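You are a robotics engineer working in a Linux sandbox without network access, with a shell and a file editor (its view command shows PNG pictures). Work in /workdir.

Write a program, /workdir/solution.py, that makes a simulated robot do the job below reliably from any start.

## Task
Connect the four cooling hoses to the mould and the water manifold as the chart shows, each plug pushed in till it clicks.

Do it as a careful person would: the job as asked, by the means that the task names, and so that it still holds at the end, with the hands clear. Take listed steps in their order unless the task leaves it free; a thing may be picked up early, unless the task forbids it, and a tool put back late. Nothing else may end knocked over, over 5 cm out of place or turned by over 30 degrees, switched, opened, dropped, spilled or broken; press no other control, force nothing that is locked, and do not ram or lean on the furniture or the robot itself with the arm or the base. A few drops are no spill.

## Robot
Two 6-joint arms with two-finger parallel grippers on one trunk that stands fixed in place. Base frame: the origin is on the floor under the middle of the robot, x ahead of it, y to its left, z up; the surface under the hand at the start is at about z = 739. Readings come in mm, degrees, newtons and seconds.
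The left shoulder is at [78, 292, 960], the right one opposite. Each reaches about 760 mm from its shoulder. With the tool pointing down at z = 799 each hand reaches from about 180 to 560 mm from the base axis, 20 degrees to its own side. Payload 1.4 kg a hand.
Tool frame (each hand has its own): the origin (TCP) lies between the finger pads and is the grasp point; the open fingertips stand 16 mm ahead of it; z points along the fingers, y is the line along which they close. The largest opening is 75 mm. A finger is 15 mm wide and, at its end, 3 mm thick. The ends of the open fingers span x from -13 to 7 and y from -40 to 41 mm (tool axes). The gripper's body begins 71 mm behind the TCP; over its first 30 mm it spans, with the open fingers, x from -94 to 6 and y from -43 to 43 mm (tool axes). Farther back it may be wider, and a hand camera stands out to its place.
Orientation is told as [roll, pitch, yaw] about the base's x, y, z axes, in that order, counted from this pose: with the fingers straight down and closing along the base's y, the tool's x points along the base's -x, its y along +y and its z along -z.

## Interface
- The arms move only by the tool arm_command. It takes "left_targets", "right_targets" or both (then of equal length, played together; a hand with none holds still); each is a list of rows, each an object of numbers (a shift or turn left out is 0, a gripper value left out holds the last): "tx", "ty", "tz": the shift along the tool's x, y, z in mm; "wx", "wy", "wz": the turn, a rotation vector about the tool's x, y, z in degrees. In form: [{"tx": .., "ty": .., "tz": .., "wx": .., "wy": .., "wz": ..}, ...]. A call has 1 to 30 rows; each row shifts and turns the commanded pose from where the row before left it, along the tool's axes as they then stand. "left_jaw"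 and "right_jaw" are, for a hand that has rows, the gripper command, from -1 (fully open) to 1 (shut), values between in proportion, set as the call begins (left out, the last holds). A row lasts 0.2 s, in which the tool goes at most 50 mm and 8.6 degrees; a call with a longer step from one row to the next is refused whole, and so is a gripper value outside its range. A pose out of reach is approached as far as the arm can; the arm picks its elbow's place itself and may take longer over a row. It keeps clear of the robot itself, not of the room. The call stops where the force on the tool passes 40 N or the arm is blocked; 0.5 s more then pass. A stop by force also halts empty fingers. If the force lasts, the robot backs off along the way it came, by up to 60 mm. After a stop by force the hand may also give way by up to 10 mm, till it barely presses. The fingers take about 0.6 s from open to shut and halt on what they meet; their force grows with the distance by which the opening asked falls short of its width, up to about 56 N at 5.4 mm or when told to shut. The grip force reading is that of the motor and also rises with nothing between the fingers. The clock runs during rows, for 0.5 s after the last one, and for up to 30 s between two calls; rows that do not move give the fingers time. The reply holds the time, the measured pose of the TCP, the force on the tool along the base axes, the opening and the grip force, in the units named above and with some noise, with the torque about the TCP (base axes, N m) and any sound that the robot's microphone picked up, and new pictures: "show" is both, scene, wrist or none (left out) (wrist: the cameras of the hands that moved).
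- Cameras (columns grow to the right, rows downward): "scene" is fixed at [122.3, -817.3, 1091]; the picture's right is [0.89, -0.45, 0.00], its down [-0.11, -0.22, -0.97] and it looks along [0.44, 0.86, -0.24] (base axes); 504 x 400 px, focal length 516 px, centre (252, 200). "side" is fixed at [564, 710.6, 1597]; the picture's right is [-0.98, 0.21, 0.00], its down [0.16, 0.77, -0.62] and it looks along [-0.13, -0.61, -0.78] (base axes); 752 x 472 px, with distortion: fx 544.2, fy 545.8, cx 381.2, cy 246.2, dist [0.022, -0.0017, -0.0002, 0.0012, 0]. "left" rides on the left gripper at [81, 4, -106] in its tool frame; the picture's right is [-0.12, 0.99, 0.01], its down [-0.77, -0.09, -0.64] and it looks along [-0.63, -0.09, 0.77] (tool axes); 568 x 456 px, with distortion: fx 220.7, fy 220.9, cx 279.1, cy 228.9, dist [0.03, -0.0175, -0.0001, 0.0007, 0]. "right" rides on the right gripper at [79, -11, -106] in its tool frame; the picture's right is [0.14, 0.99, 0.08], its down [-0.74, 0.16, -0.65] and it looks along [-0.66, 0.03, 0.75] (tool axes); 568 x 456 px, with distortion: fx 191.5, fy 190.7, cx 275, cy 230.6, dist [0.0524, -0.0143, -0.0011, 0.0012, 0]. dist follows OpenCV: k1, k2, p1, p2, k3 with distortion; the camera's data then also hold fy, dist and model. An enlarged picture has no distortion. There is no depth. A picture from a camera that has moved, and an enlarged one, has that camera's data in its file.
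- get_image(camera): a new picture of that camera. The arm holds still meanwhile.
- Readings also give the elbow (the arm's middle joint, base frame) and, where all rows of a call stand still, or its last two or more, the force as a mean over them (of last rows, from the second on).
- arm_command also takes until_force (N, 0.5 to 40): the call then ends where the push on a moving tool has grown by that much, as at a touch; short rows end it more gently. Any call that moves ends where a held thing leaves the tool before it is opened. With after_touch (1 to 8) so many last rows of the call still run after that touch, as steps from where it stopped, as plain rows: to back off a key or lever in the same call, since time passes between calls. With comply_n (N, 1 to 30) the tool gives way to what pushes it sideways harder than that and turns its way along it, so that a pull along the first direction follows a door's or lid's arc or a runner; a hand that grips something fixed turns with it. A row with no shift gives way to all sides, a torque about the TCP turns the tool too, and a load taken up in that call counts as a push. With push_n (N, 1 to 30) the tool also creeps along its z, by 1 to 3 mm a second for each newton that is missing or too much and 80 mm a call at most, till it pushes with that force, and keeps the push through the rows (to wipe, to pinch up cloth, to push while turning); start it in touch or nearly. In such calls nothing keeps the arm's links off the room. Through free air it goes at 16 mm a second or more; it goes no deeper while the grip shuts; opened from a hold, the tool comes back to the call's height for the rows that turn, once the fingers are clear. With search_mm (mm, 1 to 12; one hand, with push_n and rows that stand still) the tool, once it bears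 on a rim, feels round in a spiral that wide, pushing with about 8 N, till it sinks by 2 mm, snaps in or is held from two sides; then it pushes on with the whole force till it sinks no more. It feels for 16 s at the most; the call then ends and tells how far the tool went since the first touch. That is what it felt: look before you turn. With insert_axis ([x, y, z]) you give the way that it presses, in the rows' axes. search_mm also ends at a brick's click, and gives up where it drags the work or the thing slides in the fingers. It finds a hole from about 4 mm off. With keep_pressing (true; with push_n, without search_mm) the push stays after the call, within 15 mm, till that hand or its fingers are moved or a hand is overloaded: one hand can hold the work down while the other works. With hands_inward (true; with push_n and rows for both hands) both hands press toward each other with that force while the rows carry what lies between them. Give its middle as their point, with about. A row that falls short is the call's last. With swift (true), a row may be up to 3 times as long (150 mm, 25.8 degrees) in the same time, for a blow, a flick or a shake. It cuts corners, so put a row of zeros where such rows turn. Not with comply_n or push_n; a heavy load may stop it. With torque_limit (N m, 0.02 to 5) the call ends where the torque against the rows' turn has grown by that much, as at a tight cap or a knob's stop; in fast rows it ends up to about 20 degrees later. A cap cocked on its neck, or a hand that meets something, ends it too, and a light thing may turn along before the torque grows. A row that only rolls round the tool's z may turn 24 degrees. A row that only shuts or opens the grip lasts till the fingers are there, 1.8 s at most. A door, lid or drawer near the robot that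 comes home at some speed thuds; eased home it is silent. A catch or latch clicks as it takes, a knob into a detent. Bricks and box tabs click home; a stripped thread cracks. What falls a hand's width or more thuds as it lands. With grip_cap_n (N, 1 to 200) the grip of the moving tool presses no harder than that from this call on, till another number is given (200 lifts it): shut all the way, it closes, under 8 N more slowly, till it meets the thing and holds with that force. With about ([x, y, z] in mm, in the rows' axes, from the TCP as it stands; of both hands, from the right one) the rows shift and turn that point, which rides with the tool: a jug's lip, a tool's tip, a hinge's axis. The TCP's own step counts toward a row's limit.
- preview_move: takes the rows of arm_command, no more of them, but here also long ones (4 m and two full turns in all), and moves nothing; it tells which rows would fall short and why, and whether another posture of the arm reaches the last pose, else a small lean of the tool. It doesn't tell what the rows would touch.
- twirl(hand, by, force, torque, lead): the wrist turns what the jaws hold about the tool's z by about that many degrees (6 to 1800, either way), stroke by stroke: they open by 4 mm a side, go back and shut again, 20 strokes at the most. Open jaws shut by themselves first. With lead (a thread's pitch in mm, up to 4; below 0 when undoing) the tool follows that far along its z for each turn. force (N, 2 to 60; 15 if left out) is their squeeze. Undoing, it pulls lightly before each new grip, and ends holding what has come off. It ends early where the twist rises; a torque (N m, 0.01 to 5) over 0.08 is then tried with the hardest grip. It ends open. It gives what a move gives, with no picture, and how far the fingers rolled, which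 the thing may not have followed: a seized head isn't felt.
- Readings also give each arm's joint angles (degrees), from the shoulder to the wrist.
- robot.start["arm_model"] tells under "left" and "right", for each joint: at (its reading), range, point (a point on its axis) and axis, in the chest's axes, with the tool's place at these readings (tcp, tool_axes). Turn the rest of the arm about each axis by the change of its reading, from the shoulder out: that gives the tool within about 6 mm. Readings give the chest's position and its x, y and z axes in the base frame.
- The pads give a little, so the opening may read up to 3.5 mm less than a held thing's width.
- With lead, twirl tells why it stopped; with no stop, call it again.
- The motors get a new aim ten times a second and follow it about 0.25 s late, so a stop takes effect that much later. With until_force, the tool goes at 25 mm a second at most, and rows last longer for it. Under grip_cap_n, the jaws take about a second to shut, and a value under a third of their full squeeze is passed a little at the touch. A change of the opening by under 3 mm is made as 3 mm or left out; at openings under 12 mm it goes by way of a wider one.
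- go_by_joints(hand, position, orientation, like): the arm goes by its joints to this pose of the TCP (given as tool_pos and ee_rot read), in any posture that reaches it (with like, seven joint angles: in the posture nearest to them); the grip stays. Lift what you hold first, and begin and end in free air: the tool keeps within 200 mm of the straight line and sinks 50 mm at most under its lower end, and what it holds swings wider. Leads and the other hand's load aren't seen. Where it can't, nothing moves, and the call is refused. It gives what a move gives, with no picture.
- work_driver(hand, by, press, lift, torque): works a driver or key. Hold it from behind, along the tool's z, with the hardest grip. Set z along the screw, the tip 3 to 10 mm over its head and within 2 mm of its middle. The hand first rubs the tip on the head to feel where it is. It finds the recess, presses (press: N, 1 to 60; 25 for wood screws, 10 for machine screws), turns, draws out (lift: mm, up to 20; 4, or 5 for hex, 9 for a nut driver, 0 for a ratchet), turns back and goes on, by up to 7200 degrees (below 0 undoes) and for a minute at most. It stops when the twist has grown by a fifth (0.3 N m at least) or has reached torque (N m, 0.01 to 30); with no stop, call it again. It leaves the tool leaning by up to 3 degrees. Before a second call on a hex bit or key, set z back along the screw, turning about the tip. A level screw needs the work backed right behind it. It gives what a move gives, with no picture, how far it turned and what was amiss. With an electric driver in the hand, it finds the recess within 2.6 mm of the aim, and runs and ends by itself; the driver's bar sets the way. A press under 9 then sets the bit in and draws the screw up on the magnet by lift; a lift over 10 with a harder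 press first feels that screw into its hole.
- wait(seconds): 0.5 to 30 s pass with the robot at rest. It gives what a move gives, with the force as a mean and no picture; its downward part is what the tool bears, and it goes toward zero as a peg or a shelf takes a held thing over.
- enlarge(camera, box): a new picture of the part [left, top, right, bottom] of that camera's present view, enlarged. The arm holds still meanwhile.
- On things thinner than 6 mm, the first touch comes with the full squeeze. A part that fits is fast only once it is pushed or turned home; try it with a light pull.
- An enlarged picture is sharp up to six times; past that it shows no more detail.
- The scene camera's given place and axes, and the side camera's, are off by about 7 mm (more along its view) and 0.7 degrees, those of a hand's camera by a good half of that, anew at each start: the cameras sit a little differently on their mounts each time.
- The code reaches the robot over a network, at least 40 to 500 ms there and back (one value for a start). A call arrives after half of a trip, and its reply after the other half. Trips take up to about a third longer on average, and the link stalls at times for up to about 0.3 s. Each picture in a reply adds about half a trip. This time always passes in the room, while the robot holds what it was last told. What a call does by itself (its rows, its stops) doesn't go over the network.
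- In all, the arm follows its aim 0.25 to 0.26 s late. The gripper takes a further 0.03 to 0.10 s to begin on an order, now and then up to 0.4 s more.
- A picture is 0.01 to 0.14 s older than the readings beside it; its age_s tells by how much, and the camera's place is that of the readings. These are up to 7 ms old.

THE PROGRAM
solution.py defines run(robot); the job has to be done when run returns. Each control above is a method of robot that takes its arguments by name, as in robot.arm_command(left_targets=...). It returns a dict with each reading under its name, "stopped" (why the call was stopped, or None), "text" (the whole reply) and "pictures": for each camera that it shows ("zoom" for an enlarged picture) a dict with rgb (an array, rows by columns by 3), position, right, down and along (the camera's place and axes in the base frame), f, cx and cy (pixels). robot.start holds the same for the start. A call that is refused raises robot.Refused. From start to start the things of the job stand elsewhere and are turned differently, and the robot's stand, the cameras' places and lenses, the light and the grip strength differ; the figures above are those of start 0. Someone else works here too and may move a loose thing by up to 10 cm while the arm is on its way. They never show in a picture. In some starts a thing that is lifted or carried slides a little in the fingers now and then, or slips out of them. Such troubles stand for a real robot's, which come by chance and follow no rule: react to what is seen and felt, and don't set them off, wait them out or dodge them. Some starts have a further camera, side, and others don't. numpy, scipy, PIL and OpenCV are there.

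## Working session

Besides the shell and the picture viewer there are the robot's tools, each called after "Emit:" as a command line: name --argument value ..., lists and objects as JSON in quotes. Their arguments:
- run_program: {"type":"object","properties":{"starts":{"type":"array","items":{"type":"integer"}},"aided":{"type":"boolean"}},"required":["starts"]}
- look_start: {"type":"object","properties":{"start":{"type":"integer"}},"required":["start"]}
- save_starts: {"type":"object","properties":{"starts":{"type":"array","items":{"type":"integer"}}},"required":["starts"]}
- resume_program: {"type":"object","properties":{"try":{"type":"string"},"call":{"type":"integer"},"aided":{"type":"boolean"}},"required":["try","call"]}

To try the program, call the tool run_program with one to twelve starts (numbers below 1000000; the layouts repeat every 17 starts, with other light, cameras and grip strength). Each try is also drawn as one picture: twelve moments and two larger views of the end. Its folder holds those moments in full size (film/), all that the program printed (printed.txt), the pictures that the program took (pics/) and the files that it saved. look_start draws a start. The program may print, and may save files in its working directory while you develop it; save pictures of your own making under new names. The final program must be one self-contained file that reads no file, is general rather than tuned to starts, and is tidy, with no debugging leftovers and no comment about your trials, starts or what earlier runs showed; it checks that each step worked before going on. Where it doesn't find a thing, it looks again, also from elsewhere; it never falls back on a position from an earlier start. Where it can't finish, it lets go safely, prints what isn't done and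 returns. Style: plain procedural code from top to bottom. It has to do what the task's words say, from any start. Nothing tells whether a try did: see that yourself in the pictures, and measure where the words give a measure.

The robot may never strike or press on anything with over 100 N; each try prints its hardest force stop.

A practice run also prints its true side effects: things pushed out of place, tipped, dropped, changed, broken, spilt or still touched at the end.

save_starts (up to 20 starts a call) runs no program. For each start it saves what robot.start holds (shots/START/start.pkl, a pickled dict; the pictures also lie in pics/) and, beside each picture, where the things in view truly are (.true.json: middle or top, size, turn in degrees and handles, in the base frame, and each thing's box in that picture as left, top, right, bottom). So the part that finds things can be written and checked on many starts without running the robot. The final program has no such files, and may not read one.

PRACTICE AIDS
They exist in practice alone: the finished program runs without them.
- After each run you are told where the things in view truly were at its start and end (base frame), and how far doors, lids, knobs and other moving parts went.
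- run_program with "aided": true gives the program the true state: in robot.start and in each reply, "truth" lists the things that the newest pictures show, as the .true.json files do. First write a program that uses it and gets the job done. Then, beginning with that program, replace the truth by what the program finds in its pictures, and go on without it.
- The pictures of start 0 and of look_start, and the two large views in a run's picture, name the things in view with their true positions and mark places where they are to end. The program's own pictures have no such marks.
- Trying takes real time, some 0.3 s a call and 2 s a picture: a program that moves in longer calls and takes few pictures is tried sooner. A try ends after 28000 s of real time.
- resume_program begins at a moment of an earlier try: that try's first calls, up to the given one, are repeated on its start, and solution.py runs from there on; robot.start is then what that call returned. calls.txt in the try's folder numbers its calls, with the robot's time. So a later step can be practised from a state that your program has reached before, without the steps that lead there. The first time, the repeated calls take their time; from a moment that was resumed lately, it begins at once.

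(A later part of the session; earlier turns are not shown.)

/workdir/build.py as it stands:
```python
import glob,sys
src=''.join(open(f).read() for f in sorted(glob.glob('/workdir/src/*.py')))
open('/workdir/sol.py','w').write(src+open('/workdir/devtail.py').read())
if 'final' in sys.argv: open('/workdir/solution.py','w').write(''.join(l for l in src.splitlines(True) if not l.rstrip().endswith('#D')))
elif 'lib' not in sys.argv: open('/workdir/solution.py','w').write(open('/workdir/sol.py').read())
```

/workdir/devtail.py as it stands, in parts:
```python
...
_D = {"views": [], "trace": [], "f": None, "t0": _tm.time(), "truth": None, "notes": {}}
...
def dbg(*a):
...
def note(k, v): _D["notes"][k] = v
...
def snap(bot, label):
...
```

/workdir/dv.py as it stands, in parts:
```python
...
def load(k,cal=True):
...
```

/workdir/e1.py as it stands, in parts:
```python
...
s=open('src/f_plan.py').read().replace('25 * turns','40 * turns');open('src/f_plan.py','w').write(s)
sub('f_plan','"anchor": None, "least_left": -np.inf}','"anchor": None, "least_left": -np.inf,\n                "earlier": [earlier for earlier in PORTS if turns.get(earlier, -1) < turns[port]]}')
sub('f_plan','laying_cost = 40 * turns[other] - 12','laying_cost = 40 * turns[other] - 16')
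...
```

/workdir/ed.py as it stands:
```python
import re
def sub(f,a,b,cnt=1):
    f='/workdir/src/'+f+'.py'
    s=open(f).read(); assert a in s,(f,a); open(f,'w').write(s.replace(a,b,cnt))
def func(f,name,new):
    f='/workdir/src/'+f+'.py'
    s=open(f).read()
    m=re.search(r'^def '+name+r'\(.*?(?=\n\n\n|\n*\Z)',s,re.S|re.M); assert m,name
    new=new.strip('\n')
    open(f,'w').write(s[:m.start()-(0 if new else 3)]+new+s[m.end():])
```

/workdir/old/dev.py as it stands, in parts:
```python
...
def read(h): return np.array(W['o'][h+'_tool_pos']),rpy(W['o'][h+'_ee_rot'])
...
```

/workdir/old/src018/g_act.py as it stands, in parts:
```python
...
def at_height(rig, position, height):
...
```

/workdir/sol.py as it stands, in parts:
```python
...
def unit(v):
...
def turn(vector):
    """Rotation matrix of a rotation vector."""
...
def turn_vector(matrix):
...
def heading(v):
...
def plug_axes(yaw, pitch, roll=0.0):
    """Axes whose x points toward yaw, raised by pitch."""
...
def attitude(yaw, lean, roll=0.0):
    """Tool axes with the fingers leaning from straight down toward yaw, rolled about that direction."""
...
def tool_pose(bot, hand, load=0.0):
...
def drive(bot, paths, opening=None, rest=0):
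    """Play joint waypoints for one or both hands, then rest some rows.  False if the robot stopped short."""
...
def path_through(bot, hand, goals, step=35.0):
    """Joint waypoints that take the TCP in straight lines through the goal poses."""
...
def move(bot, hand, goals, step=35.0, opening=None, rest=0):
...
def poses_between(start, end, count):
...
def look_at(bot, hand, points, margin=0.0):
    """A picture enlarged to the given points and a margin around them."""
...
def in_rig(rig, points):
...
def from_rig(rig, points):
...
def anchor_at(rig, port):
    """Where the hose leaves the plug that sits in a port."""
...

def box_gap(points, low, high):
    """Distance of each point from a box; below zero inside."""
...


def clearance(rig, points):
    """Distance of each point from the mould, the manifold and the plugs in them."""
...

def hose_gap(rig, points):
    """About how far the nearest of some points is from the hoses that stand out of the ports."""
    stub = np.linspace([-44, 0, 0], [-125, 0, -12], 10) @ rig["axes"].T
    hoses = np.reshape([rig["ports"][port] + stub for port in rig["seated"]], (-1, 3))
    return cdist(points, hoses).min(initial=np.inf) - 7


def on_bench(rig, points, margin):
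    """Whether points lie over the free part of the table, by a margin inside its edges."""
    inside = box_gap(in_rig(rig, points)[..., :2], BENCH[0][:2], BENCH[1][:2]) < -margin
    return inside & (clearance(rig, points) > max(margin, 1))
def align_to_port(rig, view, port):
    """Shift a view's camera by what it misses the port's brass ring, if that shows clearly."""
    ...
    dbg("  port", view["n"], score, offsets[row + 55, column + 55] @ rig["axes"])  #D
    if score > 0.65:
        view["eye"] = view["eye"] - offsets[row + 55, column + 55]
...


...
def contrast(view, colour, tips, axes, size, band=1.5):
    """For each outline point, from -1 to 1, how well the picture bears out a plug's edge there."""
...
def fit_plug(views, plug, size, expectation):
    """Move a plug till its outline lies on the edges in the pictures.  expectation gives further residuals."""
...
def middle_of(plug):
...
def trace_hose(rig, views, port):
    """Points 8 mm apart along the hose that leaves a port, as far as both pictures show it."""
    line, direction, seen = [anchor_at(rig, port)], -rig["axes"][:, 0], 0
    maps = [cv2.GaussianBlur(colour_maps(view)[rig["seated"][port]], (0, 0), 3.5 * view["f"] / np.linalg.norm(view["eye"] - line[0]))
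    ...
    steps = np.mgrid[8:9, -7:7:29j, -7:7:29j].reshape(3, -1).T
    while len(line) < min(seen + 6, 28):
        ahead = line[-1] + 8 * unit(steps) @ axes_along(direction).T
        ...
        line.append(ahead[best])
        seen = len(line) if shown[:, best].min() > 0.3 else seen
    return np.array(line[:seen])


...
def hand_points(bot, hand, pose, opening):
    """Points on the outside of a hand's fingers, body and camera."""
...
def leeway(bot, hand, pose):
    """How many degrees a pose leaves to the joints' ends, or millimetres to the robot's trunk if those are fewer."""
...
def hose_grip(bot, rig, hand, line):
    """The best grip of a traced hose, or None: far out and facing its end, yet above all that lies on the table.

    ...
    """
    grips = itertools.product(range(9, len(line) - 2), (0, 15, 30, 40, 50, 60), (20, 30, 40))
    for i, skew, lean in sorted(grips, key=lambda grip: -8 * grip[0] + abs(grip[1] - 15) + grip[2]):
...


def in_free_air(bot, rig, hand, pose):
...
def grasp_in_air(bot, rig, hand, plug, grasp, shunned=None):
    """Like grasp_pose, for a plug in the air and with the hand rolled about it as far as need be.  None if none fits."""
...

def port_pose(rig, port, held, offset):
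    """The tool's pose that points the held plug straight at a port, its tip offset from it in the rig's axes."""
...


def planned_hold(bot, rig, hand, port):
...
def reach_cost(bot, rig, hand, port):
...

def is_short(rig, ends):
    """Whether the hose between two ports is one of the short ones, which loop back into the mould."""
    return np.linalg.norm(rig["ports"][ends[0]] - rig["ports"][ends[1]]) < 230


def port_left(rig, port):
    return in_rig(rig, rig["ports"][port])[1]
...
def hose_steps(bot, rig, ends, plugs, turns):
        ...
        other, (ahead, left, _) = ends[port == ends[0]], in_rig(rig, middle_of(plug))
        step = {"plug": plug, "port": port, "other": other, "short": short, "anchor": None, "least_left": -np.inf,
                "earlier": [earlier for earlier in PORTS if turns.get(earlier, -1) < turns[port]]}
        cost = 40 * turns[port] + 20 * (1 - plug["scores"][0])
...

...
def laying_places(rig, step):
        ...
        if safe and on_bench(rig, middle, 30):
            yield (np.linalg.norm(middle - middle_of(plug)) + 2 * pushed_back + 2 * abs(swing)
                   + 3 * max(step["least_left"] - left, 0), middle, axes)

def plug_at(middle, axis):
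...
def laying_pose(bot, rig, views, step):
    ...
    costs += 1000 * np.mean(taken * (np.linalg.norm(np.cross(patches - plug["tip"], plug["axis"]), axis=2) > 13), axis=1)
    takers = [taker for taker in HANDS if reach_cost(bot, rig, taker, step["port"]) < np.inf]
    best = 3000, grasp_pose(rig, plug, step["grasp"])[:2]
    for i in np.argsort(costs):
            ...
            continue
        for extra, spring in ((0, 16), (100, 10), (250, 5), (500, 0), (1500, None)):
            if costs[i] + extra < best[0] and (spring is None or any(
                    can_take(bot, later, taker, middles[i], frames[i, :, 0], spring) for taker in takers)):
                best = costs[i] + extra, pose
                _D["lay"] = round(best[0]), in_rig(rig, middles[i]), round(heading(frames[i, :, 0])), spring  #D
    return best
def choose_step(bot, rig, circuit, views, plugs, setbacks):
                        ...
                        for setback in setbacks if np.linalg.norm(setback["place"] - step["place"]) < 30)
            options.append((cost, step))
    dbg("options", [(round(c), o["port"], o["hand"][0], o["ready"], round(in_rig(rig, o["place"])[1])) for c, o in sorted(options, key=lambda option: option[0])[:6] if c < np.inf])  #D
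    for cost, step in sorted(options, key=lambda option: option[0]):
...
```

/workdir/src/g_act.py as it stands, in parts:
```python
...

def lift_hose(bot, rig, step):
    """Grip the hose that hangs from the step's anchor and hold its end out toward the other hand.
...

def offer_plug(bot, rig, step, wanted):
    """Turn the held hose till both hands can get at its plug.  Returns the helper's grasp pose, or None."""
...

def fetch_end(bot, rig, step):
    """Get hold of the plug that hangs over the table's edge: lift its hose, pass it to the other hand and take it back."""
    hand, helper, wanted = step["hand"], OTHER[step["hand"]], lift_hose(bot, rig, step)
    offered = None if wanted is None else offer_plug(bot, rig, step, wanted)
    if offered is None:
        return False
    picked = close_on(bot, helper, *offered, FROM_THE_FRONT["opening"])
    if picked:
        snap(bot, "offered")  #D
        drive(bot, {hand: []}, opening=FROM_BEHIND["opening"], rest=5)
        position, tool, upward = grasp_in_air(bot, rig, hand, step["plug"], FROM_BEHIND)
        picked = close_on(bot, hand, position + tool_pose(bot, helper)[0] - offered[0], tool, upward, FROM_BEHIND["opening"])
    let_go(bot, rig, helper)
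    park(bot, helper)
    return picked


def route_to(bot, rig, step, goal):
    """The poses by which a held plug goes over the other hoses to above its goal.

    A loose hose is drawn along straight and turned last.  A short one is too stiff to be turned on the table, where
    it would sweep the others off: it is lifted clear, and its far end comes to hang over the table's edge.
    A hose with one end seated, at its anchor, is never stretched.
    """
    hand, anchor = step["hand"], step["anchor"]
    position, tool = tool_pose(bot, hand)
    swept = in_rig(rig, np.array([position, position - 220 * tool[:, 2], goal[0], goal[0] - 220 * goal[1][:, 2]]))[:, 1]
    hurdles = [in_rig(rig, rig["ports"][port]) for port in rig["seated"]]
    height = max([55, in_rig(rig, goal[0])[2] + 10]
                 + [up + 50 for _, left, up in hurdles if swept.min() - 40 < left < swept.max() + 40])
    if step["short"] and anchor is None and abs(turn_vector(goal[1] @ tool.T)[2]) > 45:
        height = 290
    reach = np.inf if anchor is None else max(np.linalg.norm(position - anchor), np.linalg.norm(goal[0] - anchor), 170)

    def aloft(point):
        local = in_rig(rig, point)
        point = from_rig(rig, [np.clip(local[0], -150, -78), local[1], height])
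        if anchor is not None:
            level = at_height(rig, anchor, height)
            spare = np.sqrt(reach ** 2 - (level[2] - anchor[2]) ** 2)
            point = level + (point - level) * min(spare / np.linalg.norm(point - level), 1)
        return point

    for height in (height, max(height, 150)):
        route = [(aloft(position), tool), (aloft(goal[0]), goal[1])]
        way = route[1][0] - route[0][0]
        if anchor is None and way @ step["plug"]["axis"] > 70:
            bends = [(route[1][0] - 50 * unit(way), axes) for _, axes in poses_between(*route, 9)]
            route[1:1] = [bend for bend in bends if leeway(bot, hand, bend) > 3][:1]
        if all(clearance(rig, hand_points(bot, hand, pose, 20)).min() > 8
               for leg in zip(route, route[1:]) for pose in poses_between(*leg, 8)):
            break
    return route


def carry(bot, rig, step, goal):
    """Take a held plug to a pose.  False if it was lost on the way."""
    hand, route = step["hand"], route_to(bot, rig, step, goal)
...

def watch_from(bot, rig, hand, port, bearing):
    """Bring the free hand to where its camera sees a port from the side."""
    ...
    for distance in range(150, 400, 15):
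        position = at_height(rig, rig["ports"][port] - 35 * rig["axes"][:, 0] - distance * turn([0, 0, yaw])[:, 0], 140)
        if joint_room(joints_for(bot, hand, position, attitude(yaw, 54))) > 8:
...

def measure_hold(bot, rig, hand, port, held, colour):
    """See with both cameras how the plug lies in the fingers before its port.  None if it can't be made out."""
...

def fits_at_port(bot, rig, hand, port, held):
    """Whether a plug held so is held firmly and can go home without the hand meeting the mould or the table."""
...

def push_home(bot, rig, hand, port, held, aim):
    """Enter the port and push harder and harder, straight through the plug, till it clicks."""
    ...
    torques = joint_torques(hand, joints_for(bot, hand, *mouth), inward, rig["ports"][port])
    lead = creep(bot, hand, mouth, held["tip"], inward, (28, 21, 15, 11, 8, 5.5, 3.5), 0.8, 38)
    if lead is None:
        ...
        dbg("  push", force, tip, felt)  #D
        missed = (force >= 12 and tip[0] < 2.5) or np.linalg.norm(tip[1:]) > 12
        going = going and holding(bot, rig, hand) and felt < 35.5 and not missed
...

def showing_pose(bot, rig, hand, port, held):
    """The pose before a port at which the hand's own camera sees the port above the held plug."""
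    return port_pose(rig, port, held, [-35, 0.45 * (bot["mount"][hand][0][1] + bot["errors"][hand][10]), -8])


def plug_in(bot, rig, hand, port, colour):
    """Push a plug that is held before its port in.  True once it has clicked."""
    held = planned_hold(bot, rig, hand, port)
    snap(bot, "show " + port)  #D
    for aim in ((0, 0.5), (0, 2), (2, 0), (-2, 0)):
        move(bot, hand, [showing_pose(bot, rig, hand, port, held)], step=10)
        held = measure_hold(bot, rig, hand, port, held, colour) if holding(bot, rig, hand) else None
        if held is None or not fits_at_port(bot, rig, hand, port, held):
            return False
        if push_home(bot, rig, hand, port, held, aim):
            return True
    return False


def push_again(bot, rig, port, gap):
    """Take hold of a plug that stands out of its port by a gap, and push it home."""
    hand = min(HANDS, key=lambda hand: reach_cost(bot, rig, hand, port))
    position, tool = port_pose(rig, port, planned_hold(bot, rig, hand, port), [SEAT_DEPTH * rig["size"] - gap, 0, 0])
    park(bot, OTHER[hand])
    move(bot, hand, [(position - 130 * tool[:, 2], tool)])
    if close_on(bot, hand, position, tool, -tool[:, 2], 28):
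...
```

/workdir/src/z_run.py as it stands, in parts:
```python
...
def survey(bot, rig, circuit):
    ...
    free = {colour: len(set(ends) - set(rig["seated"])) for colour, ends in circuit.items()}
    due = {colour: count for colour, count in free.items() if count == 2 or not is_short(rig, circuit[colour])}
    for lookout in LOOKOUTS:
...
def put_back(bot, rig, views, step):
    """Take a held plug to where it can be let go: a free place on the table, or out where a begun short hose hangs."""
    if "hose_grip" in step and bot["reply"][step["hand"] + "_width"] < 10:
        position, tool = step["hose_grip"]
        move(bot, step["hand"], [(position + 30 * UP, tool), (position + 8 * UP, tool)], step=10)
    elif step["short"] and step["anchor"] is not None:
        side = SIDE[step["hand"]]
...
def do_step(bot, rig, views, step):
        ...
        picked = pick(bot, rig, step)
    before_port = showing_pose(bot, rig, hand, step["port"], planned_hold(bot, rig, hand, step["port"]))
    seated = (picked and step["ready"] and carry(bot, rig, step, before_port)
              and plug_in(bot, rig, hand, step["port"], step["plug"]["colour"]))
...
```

View /workdir/view/a.png

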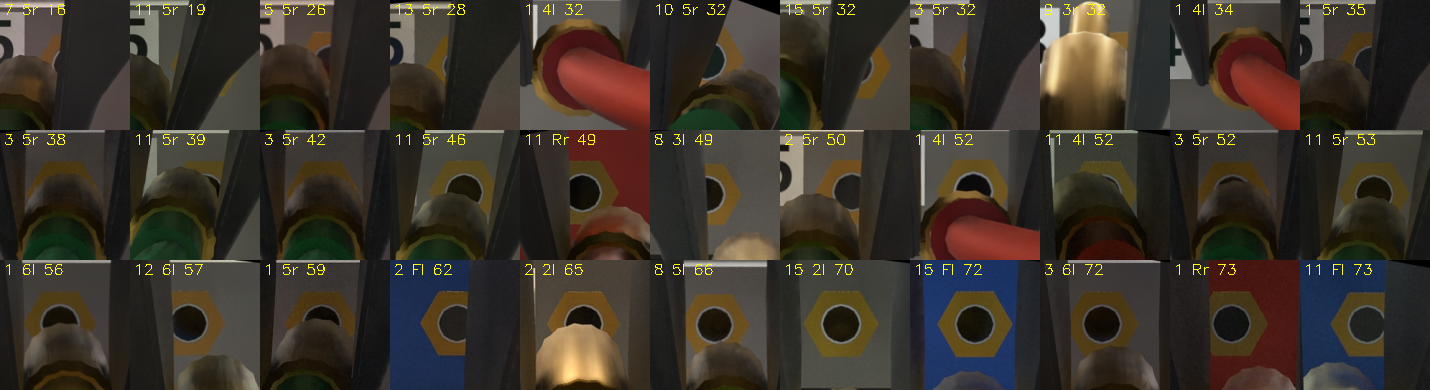

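```bash
cd /workdir && mkdir -p old/src020 && cp src/*.py old/src020/ && cat > e3.py <<'E'
from ed import *
func('b_kin','creep','''
def creep(bot, hand, goal, point, direction, gaps, tolerance, most_lead, lead=(0, 0, 0)):
    """Near a pose along a direction, halting at the given gaps to steer a point of the tool back onto its line.

    Moving one way only keeps the joints' friction steady.  Returns the lead that the command needs, or None
    if something holds the hand back.
    """
    (position, tool), lead, halts = goal, np.array(lead, float), np.r_[gaps, gaps[-1] - 0.3 * np.arange(1, 8)]
    for i, (gap, next_gap) in enumerate(zip(halts, halts[1:])):
        if not move(bot, hand, [(position + lead - gap * direction, tool)], step=4 if i else 10):
            return None
        here, axes = tool_pose(bot, hand)
        miss = here - position + (axes - tool) @ point + gap * direction
        dbg("   creep", gap, miss)  #D
        if np.linalg.norm(lead - miss) > most_lead:
            dbg("  held back", lead - miss)  #D
            return None
        if i + 1 >= len(gaps) and np.linalg.norm(np.cross(miss, direction)) < tolerance:
            break
        ahead = max(miss @ direction, -0.5)
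        if i > 0:
            lead -= 0.7 * np.clip(miss - ahead * direction, -8, 8) + np.clip(ahead - 1, 0, gap - next_gap) * direction
    return lead
''')
func('d_rig','hose_gap','''
def hose_gap(rig, points):
    """About how far the nearest of some points is from the hoses that stand out of the ports or loop between them."""
    share, curves = np.linspace(0, 1, 24)[:, None], []
    bulge = 4 * share * (1 - share) * (rig["axes"] @ [-97, 0, -12])
    for port, colour in rig["seated"].items():
        mate = next(mate for mate in rig["seated"] if rig["seated"][mate] == colour and is_short(rig, (port, mate)))
        curves.append(anchor_at(rig, port) + (3 - 2 * share) * share ** 2 * (rig["ports"][mate] - rig["ports"][port]) + bulge)
    return cdist(points, np.reshape(curves, (-1, 3))).min(initial=np.inf) - 10
''')
func('f_plan','is_short','')
sub('d_rig','def box_gap','''def is_short(rig, ends):
    """Whether the hose between two ports is one of the short ones, which loop back into the mould."""
    return np.linalg.norm(rig["ports"][ends[0]] - rig["ports"][ends[1]]) < 230


def box_gap''')
sub('e_plug','line, direction, seen = [anchor_at(rig, port)], -rig["axes"][:, 0], 0','line, direction, seen, glimpsed = [anchor_at(rig, port)], -rig["axes"][:, 0], 0, 0')
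sub('e_plug','min(seen + 6, 28)','min(glimpsed + 6, 28)')
sub('e_plug','''        seen = len(line) if shown[:, best].min() > 0.3 else seen
''','''        seen = len(line) if shown[:, best].min() > 0.3 else seen
        glimpsed = len(line) if shown[:, best].max() > 0.3 else glimpsed
''')
# planner
sub('f_plan','(20, 30, 40))','(0, 10, 20, 30, 40))')
sub('f_plan','''"least_left": -np.inf,
                "earlier": [earlier for earlier in PORTS if turns.get(earlier, -1) < turns[port]]}''','"least_left": -np.inf}')
sub('f_plan','''            options.append((cost, step))
''','''            step["earlier"] = {port: hose for hose in circuit for port in circuit[hose]
                               if turns.get(port, -1) < turns[step["port"]]}
            options.append((cost, step))
''')
sub('f_plan','''    takers = [taker for taker in HANDS if reach_cost(bot, rig, taker, step["port"]) < np.inf]
''','''    reach = {taker: reach_cost(bot, rig, taker, step["port"]) for taker in HANDS}
    outlooks = sorted((extra + 40 * (cost - min(reach.values())), taker, spring) for taker, cost in reach.items()
                      for extra, spring in ((0, 16), (100, 10), (250, 5), (500, 0)) if cost < np.inf)
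''')
sub('f_plan','''        for extra, spring in ((0, 16), (100, 10), (250, 5), (500, 0), (1500, None)):
            if costs[i] + extra < best[0] and (spring is None or any(
                    can_take(bot, later, taker, middles[i], frames[i, :, 0], spring) for taker in takers)):
''','''        for extra, taker, spring in outlooks + [(1500, None, 0)]:
            if costs[i] + extra < best[0] and (not taker or can_take(bot, later, taker, middles[i], frames[i, :, 0], spring)):
''')
sub('f_plan','round(heading(frames[i, :, 0])), spring  #D','round(heading(frames[i, :, 0])), taker, spring  #D')
sub('f_plan','''            yield (np.linalg.norm(middle - middle_of(plug)) + 2 * pushed_back + 2 * abs(swing)
                   + 3 * max(step["least_left"] - left, 0), middle, axes)''','''            distance = np.linalg.norm(middle - middle_of(plug))
            unchanged = distance < 25 and axes[:, 0] @ plug["axis"] > 0.97
            yield (distance + 150 * unchanged + 2 * pushed_back + 2 * abs(swing) + 3 * max(step["least_left"] - left, 0),
                   middle, axes)''')
sub('f_plan','def port_pose','''def passing_poses(bot, rig, hand, plug):
    """The grasps by which the other hand takes a plug from the front and this one takes it back from behind, or None."""
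    holder = hand_points(bot, hand, tool_pose(bot, hand), 8)
    for tilt in (0, 6, 12):
        front = grasp_in_air(bot, rig, OTHER[hand], plug, dict(FROM_THE_FRONT, lean=FROM_THE_FRONT["lean"] - tilt), holder)
        behind = grasp_in_air(bot, rig, hand, plug, dict(FROM_BEHIND, lean=FROM_BEHIND["lean"] + tilt))
        if front is not None and behind is not None:
            return front, behind
    return None


def port_pose''')
# fetch
func('g_act','lift_hose','''
def grip_hose(bot, rig, step):
    """Look at the hose that hangs from the step's anchor from both sides, and grip it.  Returns the grip, or None."""
    hand, anchor = step["hand"], step["anchor"]
    for out, yaw in ((110, 80), (160, 65)):
        poses = {eye: (at_height(rig, anchor + rig["axes"] @ [-out, SIDE[eye] * 150, 0], 200),
                       attitude(rig["yaw"] - SIDE[eye] * yaw, 42)) for eye in HANDS}
        drive(bot, {eye: path_through(bot, eye, [poses[eye]]) for eye in HANDS}, opening=56, rest=4)
        span = [anchor, at_height(rig, anchor - 190 * rig["axes"][:, 0], 10)]
        line = trace_hose(rig, [look_at(bot, eye, span, 70) for eye in HANDS], step["other"])
        grip = hose_grip(bot, rig, hand, line)
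        dbg("  hose", len(_D["views"]) - 2, len(line), grip and (in_rig(rig, grip["position"]), *list(grip.values())[2:]))  #D
        if grip is not None:
            break
    else:
        return None
    park(bot, OTHER[hand])
    position, tool = grip["position"], grip["tool"]
    bent = anchor + turn([0, 0, SIDE[hand] * max(grip["skew"] - 30, 0) * 0.6]) @ (position - anchor)
    if not (move(bot, hand, [(at_height(rig, position, 170), tool), (position + 45 * UP, tool)], 25)
            and move(bot, hand, [(position, tool), (bent, tool)], step=8)):
        return None
    dbg("  astride", look_at(bot, hand, position, 60)["n"], (tool_pose(bot, hand)[0] - bent) @ tool)  #D
    drive(bot, {hand: []}, opening=0, rest=6)
    dbg("  gripped", bot["reply"][hand + "_width"])  #D
    lifted = bot["reply"][hand + "_width"] > 4 and move(bot, hand, [(bent + 15 * UP + 8 * unit(anchor - bent), tool)], step=10)
    return grip if lifted else None
''')
func('g_act','offer_plug','''
def offer_plug(bot, rig, step):
    """Hold a gripped hose out toward the other hand, and turn it till both can get at its plug.

    Returns their two grasps, or None.
    """
    hand, anchor, grip, side = step["hand"], step["anchor"], step["grip"], SIDE[step["hand"]]
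    chord, rise = 0.88 * grip["length"], min((at_height(rig, anchor, 120) - anchor)[2], 0.55 * grip["length"])
    out = anchor + plug_axes(rig["yaw"] - side * 143, np.degrees(np.arcsin(rise / chord)))[:, 0] * chord
    ideal, aim = plug_axes(rig["yaw"] - side * 108, 12), np.array([rig["yaw"] - side * 108, 32])
    reach = 0.9 * (SHORT_HOSE - grip["length"])
    changes = np.array(sorted(itertools.product(range(-40, 41, 5), range(-70, 21, 5)), key=np.linalg.norm))
    for _ in range(4):
        aim = next((angles for angles in aim + changes
                    if in_free_air(bot, rig, hand, (out, plug_axes(*angles) @ attitude(0, grip["lean"])))), aim)
        dbg("  aim", aim)  #D
        moved = move(bot, hand, [(out, plug_axes(*aim) @ attitude(0, grip["lean"]))], step=10, rest=2)
        if not moved or bot["reply"][hand + "_width"] < 4:
            return None
        expected = {"tip": out + reach * ideal[:, 0], "axis": ideal[:, 0]}
        plug = step["plug"] = find_held_end(bot, rig, OTHER[hand], rig["seated"][step["other"]], expected)
        if plug is None:
            aim = aim + [0, 20]
            continue
        grasps = passing_poses(bot, rig, hand, plug)
        if grasps is not None:
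            return grasps
        aim, reach = aim - [1, 1.3] * np.degrees(np.arcsin(plug["axis"] @ ideal[:, 1:])), np.linalg.norm(plug["tip"] - out)
    return None
''')
func('g_act','fetch_end','''
def fetch_end(bot, rig, step):
    """Get hold of the plug that hangs over the table's edge: lift its hose, pass it to the other hand and take it back."""
    hand, helper, step["grip"] = step["hand"], OTHER[step["hand"]], grip_hose(bot, rig, step)
    grasps = None if step["grip"] is None else offer_plug(bot, rig, step)
    if grasps is None:
        return False
    front, (position, tool, upward) = grasps
    picked = close_on(bot, helper, *front, FROM_THE_FRONT["opening"])
    if picked:
        snap(bot, "offered")  #D
        drive(bot, {hand: []}, opening=FROM_BEHIND["opening"], rest=5)
        picked = close_on(bot, hand, position + tool_pose(bot, helper)[0] - front[0], tool, upward, FROM_BEHIND["opening"])
    let_go(bot, rig, helper)
    park(bot, helper)
    return picked
''')
func('g_act','route_to','''
def route_to(bot, rig, step, goal):
    """The poses by which a held plug goes over the other hoses to above its goal.

    A loose hose is drawn along straight and turned last.  A short one is too stiff to be turned on the table, where
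    it would sweep the others off: it is lifted clear, turned, and paid out again with its far end trailing.
    A hose with one end seated, at its anchor, is never stretched.
    """
    hand, anchor = step["hand"], step["anchor"]
    position, tool = tool_pose(bot, hand)
    swept = in_rig(rig, np.array([position, position - 220 * tool[:, 2], goal[0], goal[0] - 220 * goal[1][:, 2]]))[:, 1]
    hurdles = [in_rig(rig, rig["ports"][port]) for port in rig["seated"]]
    lowest = max([55, in_rig(rig, goal[0])[2] + 10]
                 + [up + 50 for _, left, up in hurdles if swept.min() - 40 < left < swept.max() + 40])
    reach = np.inf if anchor is None else max(np.linalg.norm(position - anchor), np.linalg.norm(goal[0] - anchor), 170)

    def aloft(point, height):
        local = in_rig(rig, point)
        point = from_rig(rig, [np.clip(local[0], -150, -78), local[1], height])
        if anchor is not None:
            level = at_height(rig, anchor, height)
            spare = np.sqrt(reach ** 2 - (level[2] - anchor[2]) ** 2)
            point = level + (point - level) * min(spare / np.linalg.norm(point - level), 1)
        return point

    if step["short"] and anchor is None and abs(turn_vector(goal[1] @ tool.T)[2]) > 45:
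        back = plug_axes(heading(goal[1][:, 0]) + step["grasp"]["yaw"], 0)[:, 0]
        return [(aloft(position, 300), tool)] + [(aloft(goal[0] + behind * back, height), goal[1])
                                                 for behind, height in ((190, 300), (70, 195), (0, lowest))]
    for height in (lowest, 150):
        route = [(aloft(position, height), tool), (aloft(goal[0], height), goal[1])]
        way = route[1][0] - route[0][0]
        if anchor is None and way @ step["plug"]["axis"] > 70:
            bends = [(route[1][0] - 50 * unit(way), axes) for _, axes in poses_between(*route, 9)]
            route[1:1] = [bend for bend in bends if leeway(bot, hand, bend) > 3][:1]
        if all(clearance(rig, hand_points(bot, hand, pose, 20)).min() > 8
               for leg in zip(route, route[1:]) for pose in poses_between(*leg, 8)):
            break
    return route
''')
# insertion
s=open('src/g_act.py').read()
a=s.index('def measure_hold');b=s.index('def fits_at_port')
s=s[:a]+'''def see_hold(bot, rig, hand, port, held, colour):
    """How the plug lies in the fingers before its port, as both hands' cameras show it, with a score for that."""
    position, tool = tool_pose(bot, hand)
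    plug = {"colour": colour, "tip": position + tool @ held["tip"], "axis": tool @ held["axis"]}
    scene = [rig["ports"][port], plug["tip"] - 56 * plug["axis"]]
    side, own = look_at(bot, OTHER[hand], scene, 25), look_at(bot, hand, scene, 20)
    align_to_port(rig, side, port)
    drift = align_to_port(rig, own, port)
    own["trusted"] = OUTLINE[:, :1] > 51
    position, tool = own["tool"][0] - drift, own["tool"][1]

    def between_fingers(plug):
        return [(plug["tip"] - 36 * plug["axis"] - position) @ tool[:, 1] / 0.3, plug["axis"] @ tool[:, 1] / 0.03]

    guesses = [(middle_of(plug) + tool @ [x, 0, z], tool @ turn([0, pitch, 0]) @ held["axis"])
               for x in range(-14, 15, 2) for z in range(-12, 13, 2) for pitch in range(-24, 25, 4)]
    middles, axes = np.transpose(guesses, (1, 0, 2))
    best = contrast(side, colour, middles + 27 * axes, axes, rig["size"], 2).mean(axis=1).argmax()
    plug = fit_plug([side, own], dict(plug, **plug_at(middles[best], axes[best])), rig["size"], between_fingers)
    note(("hold", side["n"]), plug)  #D
    dbg("  hold", side["n"], plug["scores"][0], (plug["tip"] - position) @ tool @ attitude(0, HOLD_LEAN).T, np.degrees(plug["axis"] @ tool @ attitude(0, HOLD_LEAN).T)[1:])  #D
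    return dict(held, tip=tool.T @ (plug["tip"] - position - drift), axis=tool.T @ plug["axis"], score=plug["scores"][0])


def measure_hold(bot, rig, hand, port, held, colour):
    """See a hold with the free hand's help, from one side after another till it is clear.  None if it never is."""
    sightings = []
    for bearing, height in ((55, 140), (42, 185), (68, 160)):
        watch_from(bot, rig, OTHER[hand], port, bearing, height)
        sightings.append(see_hold(bot, rig, hand, port, held, colour))
        if sightings[-1]["score"] > 0.47:
            break
    return max((seen for seen in sightings if seen["score"] > 0.33), key=lambda seen: seen["score"], default=None)


'''+s[b:]
open('src/g_act.py','w').write(s)
sub('g_act','def watch_from(bot, rig, hand, port, bearing):','def watch_from(bot, rig, hand, port, bearing, height):')
sub('g_act','turn([0, 0, yaw])[:, 0], 140)','turn([0, 0, yaw])[:, 0], height)')
sub('g_act','def push_home(bot, rig, hand, port, held, aim):','def push_home(bot, rig, hand, port, held, aim, lead):')
sub('g_act','(28, 21, 15, 11, 8, 5.5, 3.5), 0.8, 38)','(24, 19, 14.5, 11, 8, 5.5, 3.5), 0.8, 38, lead)')
sub('g_act','missed = (force >= 12 and tip[0] < 2.5) or','missed = (force >= 12 and tip[0] < 3) or (force >= 15 and tip[0] < 4.4) or')
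sub('g_act','[-35, 0.45 * (bot["mount"][hand][0][1] + bot["errors"][hand][10]), -8])','[-gap, 0.45 * (bot["mount"][hand][0][1] + bot["errors"][hand][10]), -9.5])')
sub('g_act','def showing_pose(bot, rig, hand, port, held):','def showing_pose(bot, rig, hand, port, gap):')
sub('g_act','''    return port_pose(rig, port, held, [-gap''','''    held = planned_hold(bot, rig, hand, port)
    return port_pose(rig, port, held, [-gap''')
func('g_act','plug_in','''
def plug_in(bot, rig, hand, port, colour):
    """Push a plug that is held before its port in.  True once it has clicked.

    After a miss it is aimed a little aside, first against the pull of its hose.
    """
    held, (position, tool) = planned_hold(bot, rig, hand, port), showing_pose(bot, rig, hand, port, 29)
    sight = tool.T @ (rig["ports"][port] - position)
    snap(bot, "show " + port)  #D
    for aside, up in ((0, 0.5), (2, 0.5), (-2, 0.5), (0, 2.2), (0, -1.5)):
        lead = creep(bot, hand, (position, tool), sight, rig["axes"][:, 0], (9, 6, 3, 0), 2, 38)
        if lead is None or not holding(bot, rig, hand):
            return False
        held = measure_hold(bot, rig, hand, port, held, colour)
        if held is None or not fits_at_port(bot, rig, hand, port, held):
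            return False
        if push_home(bot, rig, hand, port, held, (aside * np.sign(lead @ rig["axes"][:, 1]), up), lead):
            return True
    return False
''')
sub('d_rig','score > 0.65','score > 0.5',2)
sub('z_run','''    before_port = showing_pose(bot, rig, hand, step["port"], planned_hold(bot, rig, hand, step["port"]))
''','')
sub('z_run','carry(bot, rig, step, before_port)','carry(bot, rig, step, showing_pose(bot, rig, hand, step["port"], 38))')
sub('z_run','''    if "hose_grip" in step and bot["reply"][step["hand"] + "_width"] < 10:
        position, tool = step["hose_grip"]
        move(bot, step["hand"], [(position + 30 * UP, tool), (position + 8 * UP, tool)], step=10)
''','''    if step.get("grip") and bot["reply"][step["hand"] + "_width"] < 10:
        move(bot, step["hand"], [(step["grip"]["position"] + lift * UP, step["grip"]["tool"]) for lift in (30, 8)], step=10)
''')
E
python3 e3.py && python3 build.py && cat > m4.py <<'E'
from dv import *
for d in sorted(glob.glob('runs/020_start*')):
    bot,V,L=load(d[5:]);rig=L['notes']['rig'];N=[];o=[]
    for l in open(d+'/log.txt'):
        w=l.split()
        if w and w[0]=='hose': N.append(int(w[1]))
        if w and w[0]=='STEP' and N and len(o)<3:
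            other={'2':'6','6':'2','3':'5','5':'3'}[w[2]];rig['seated']={other:'yellow' if other in'26' else 'green'}
            line=trace_hose(rig,V[N[0]:N[0]+2],other);g=hose_grip(bot,rig,w[3],line)
            o.append('%s%s n%d %s'%(w[2],w[3][0],len(line),g and '%s %d %d %d'%(in_rig(rig,g['position']).round(),g['lean'],g['skew'],g['length'])));N=[]
    print(d[14:],*o,sep=' | ')
E
python3 m4.py; python3 c5.py "[1,2,10]" | tail -8 | cut -c1-150
```

```text
1 | 6l n28 [-195.   23.   22.] 30 15 168 | 5r n28 [-194.  -48.   22.] 20 15 168
10 | 6l n28 [-195.   25.   22.] 0 30 168 | 3l n28 [-184.  -23.   22.] 0 40 152 | 3l n28 [-177.  -25.   22.] 0 40 144
11 | 6l n28 [-197.   26.   22.] 0 30 168 | 5r n28 [-195.  -94.   22.] 0 40 176
12 | 6l n28 [-194.   23.   22.] 20 30 176 | 5r n28 [-168.  -59.   22.] 0 15 144 | 5r n28 [-167.  -55.   22.] 0 15 144
13 | 6l n28 [-183.   29.   22.] 30 30 152 | 5r n28 [-185.  -59.   22.] 30 15 160
15 | 6l n28 [-187.   58.   22.] 10 15 184 | 5r n28 [-193.  -58.   22.] 20 15 168
2 | 6l n28 [-188.   33.   22.] 20 50 168 | 6l n28 [-188.   41.   22.] 20 50 168 | 6l n28 [-181.   42.   22.] 10 60 160
3 | 6l n28 [-188.   18.   22.] 30 30 160 | 5r n28 [-187.  -68.   22.] 30 15 160
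5 | 6l n28 [-189.   22.   22.] 10 15 160 | 5r n28 [-185.  -93.   22.] 0 15 168
7 | 6l n28 [-183.   21.   23.] 0 15 152 | 5r n28 [-185.  -53.   22.] 0 15 152
8 | 6l n28 [-196.   24.   22.] 0 15 168 | 3l n28 [-187.  -16.   22.] 0 30 152
9 | 6l n28 [-183.   28.   24.] 10 15 152
  lay 5 l [-196.6 -381.     9.1] (158, array([ -80. , -361. ,    9.7]), -65, 'left', 16)
  lay 3 l [-196.6 -381.     9.1] (158, array([ -80. , -361. ,    9.7]), -65, 'left', 16)
   -> 5 right False 6.8 1.3
10 1:0 4:0 2:0 5:0 3:0 6:0 F:0 R:15 | 1:- 4:- 2:- 5:22 3:8 6:0 F:0 R:0
8 options [(-17, 'FLOW', 'l', False, -248), (-16, 'FLOW', 'r', False, -248), (12, '2', 'l', False, 227), (13, '2', 'l', False, -74), (16, '2', 'r', Fa
  lay FLOW l [-195.  -247.8    8.8] (154, array([-120. , -327.8,    9.7]), -87, 'left', 16)
  lay FLOW r [-195.  -247.8    8.8] (154, array([-120. , -327.8,    9.7]), -87, 'left', 16)
   -> FLOW left False 5.9 1.1
```

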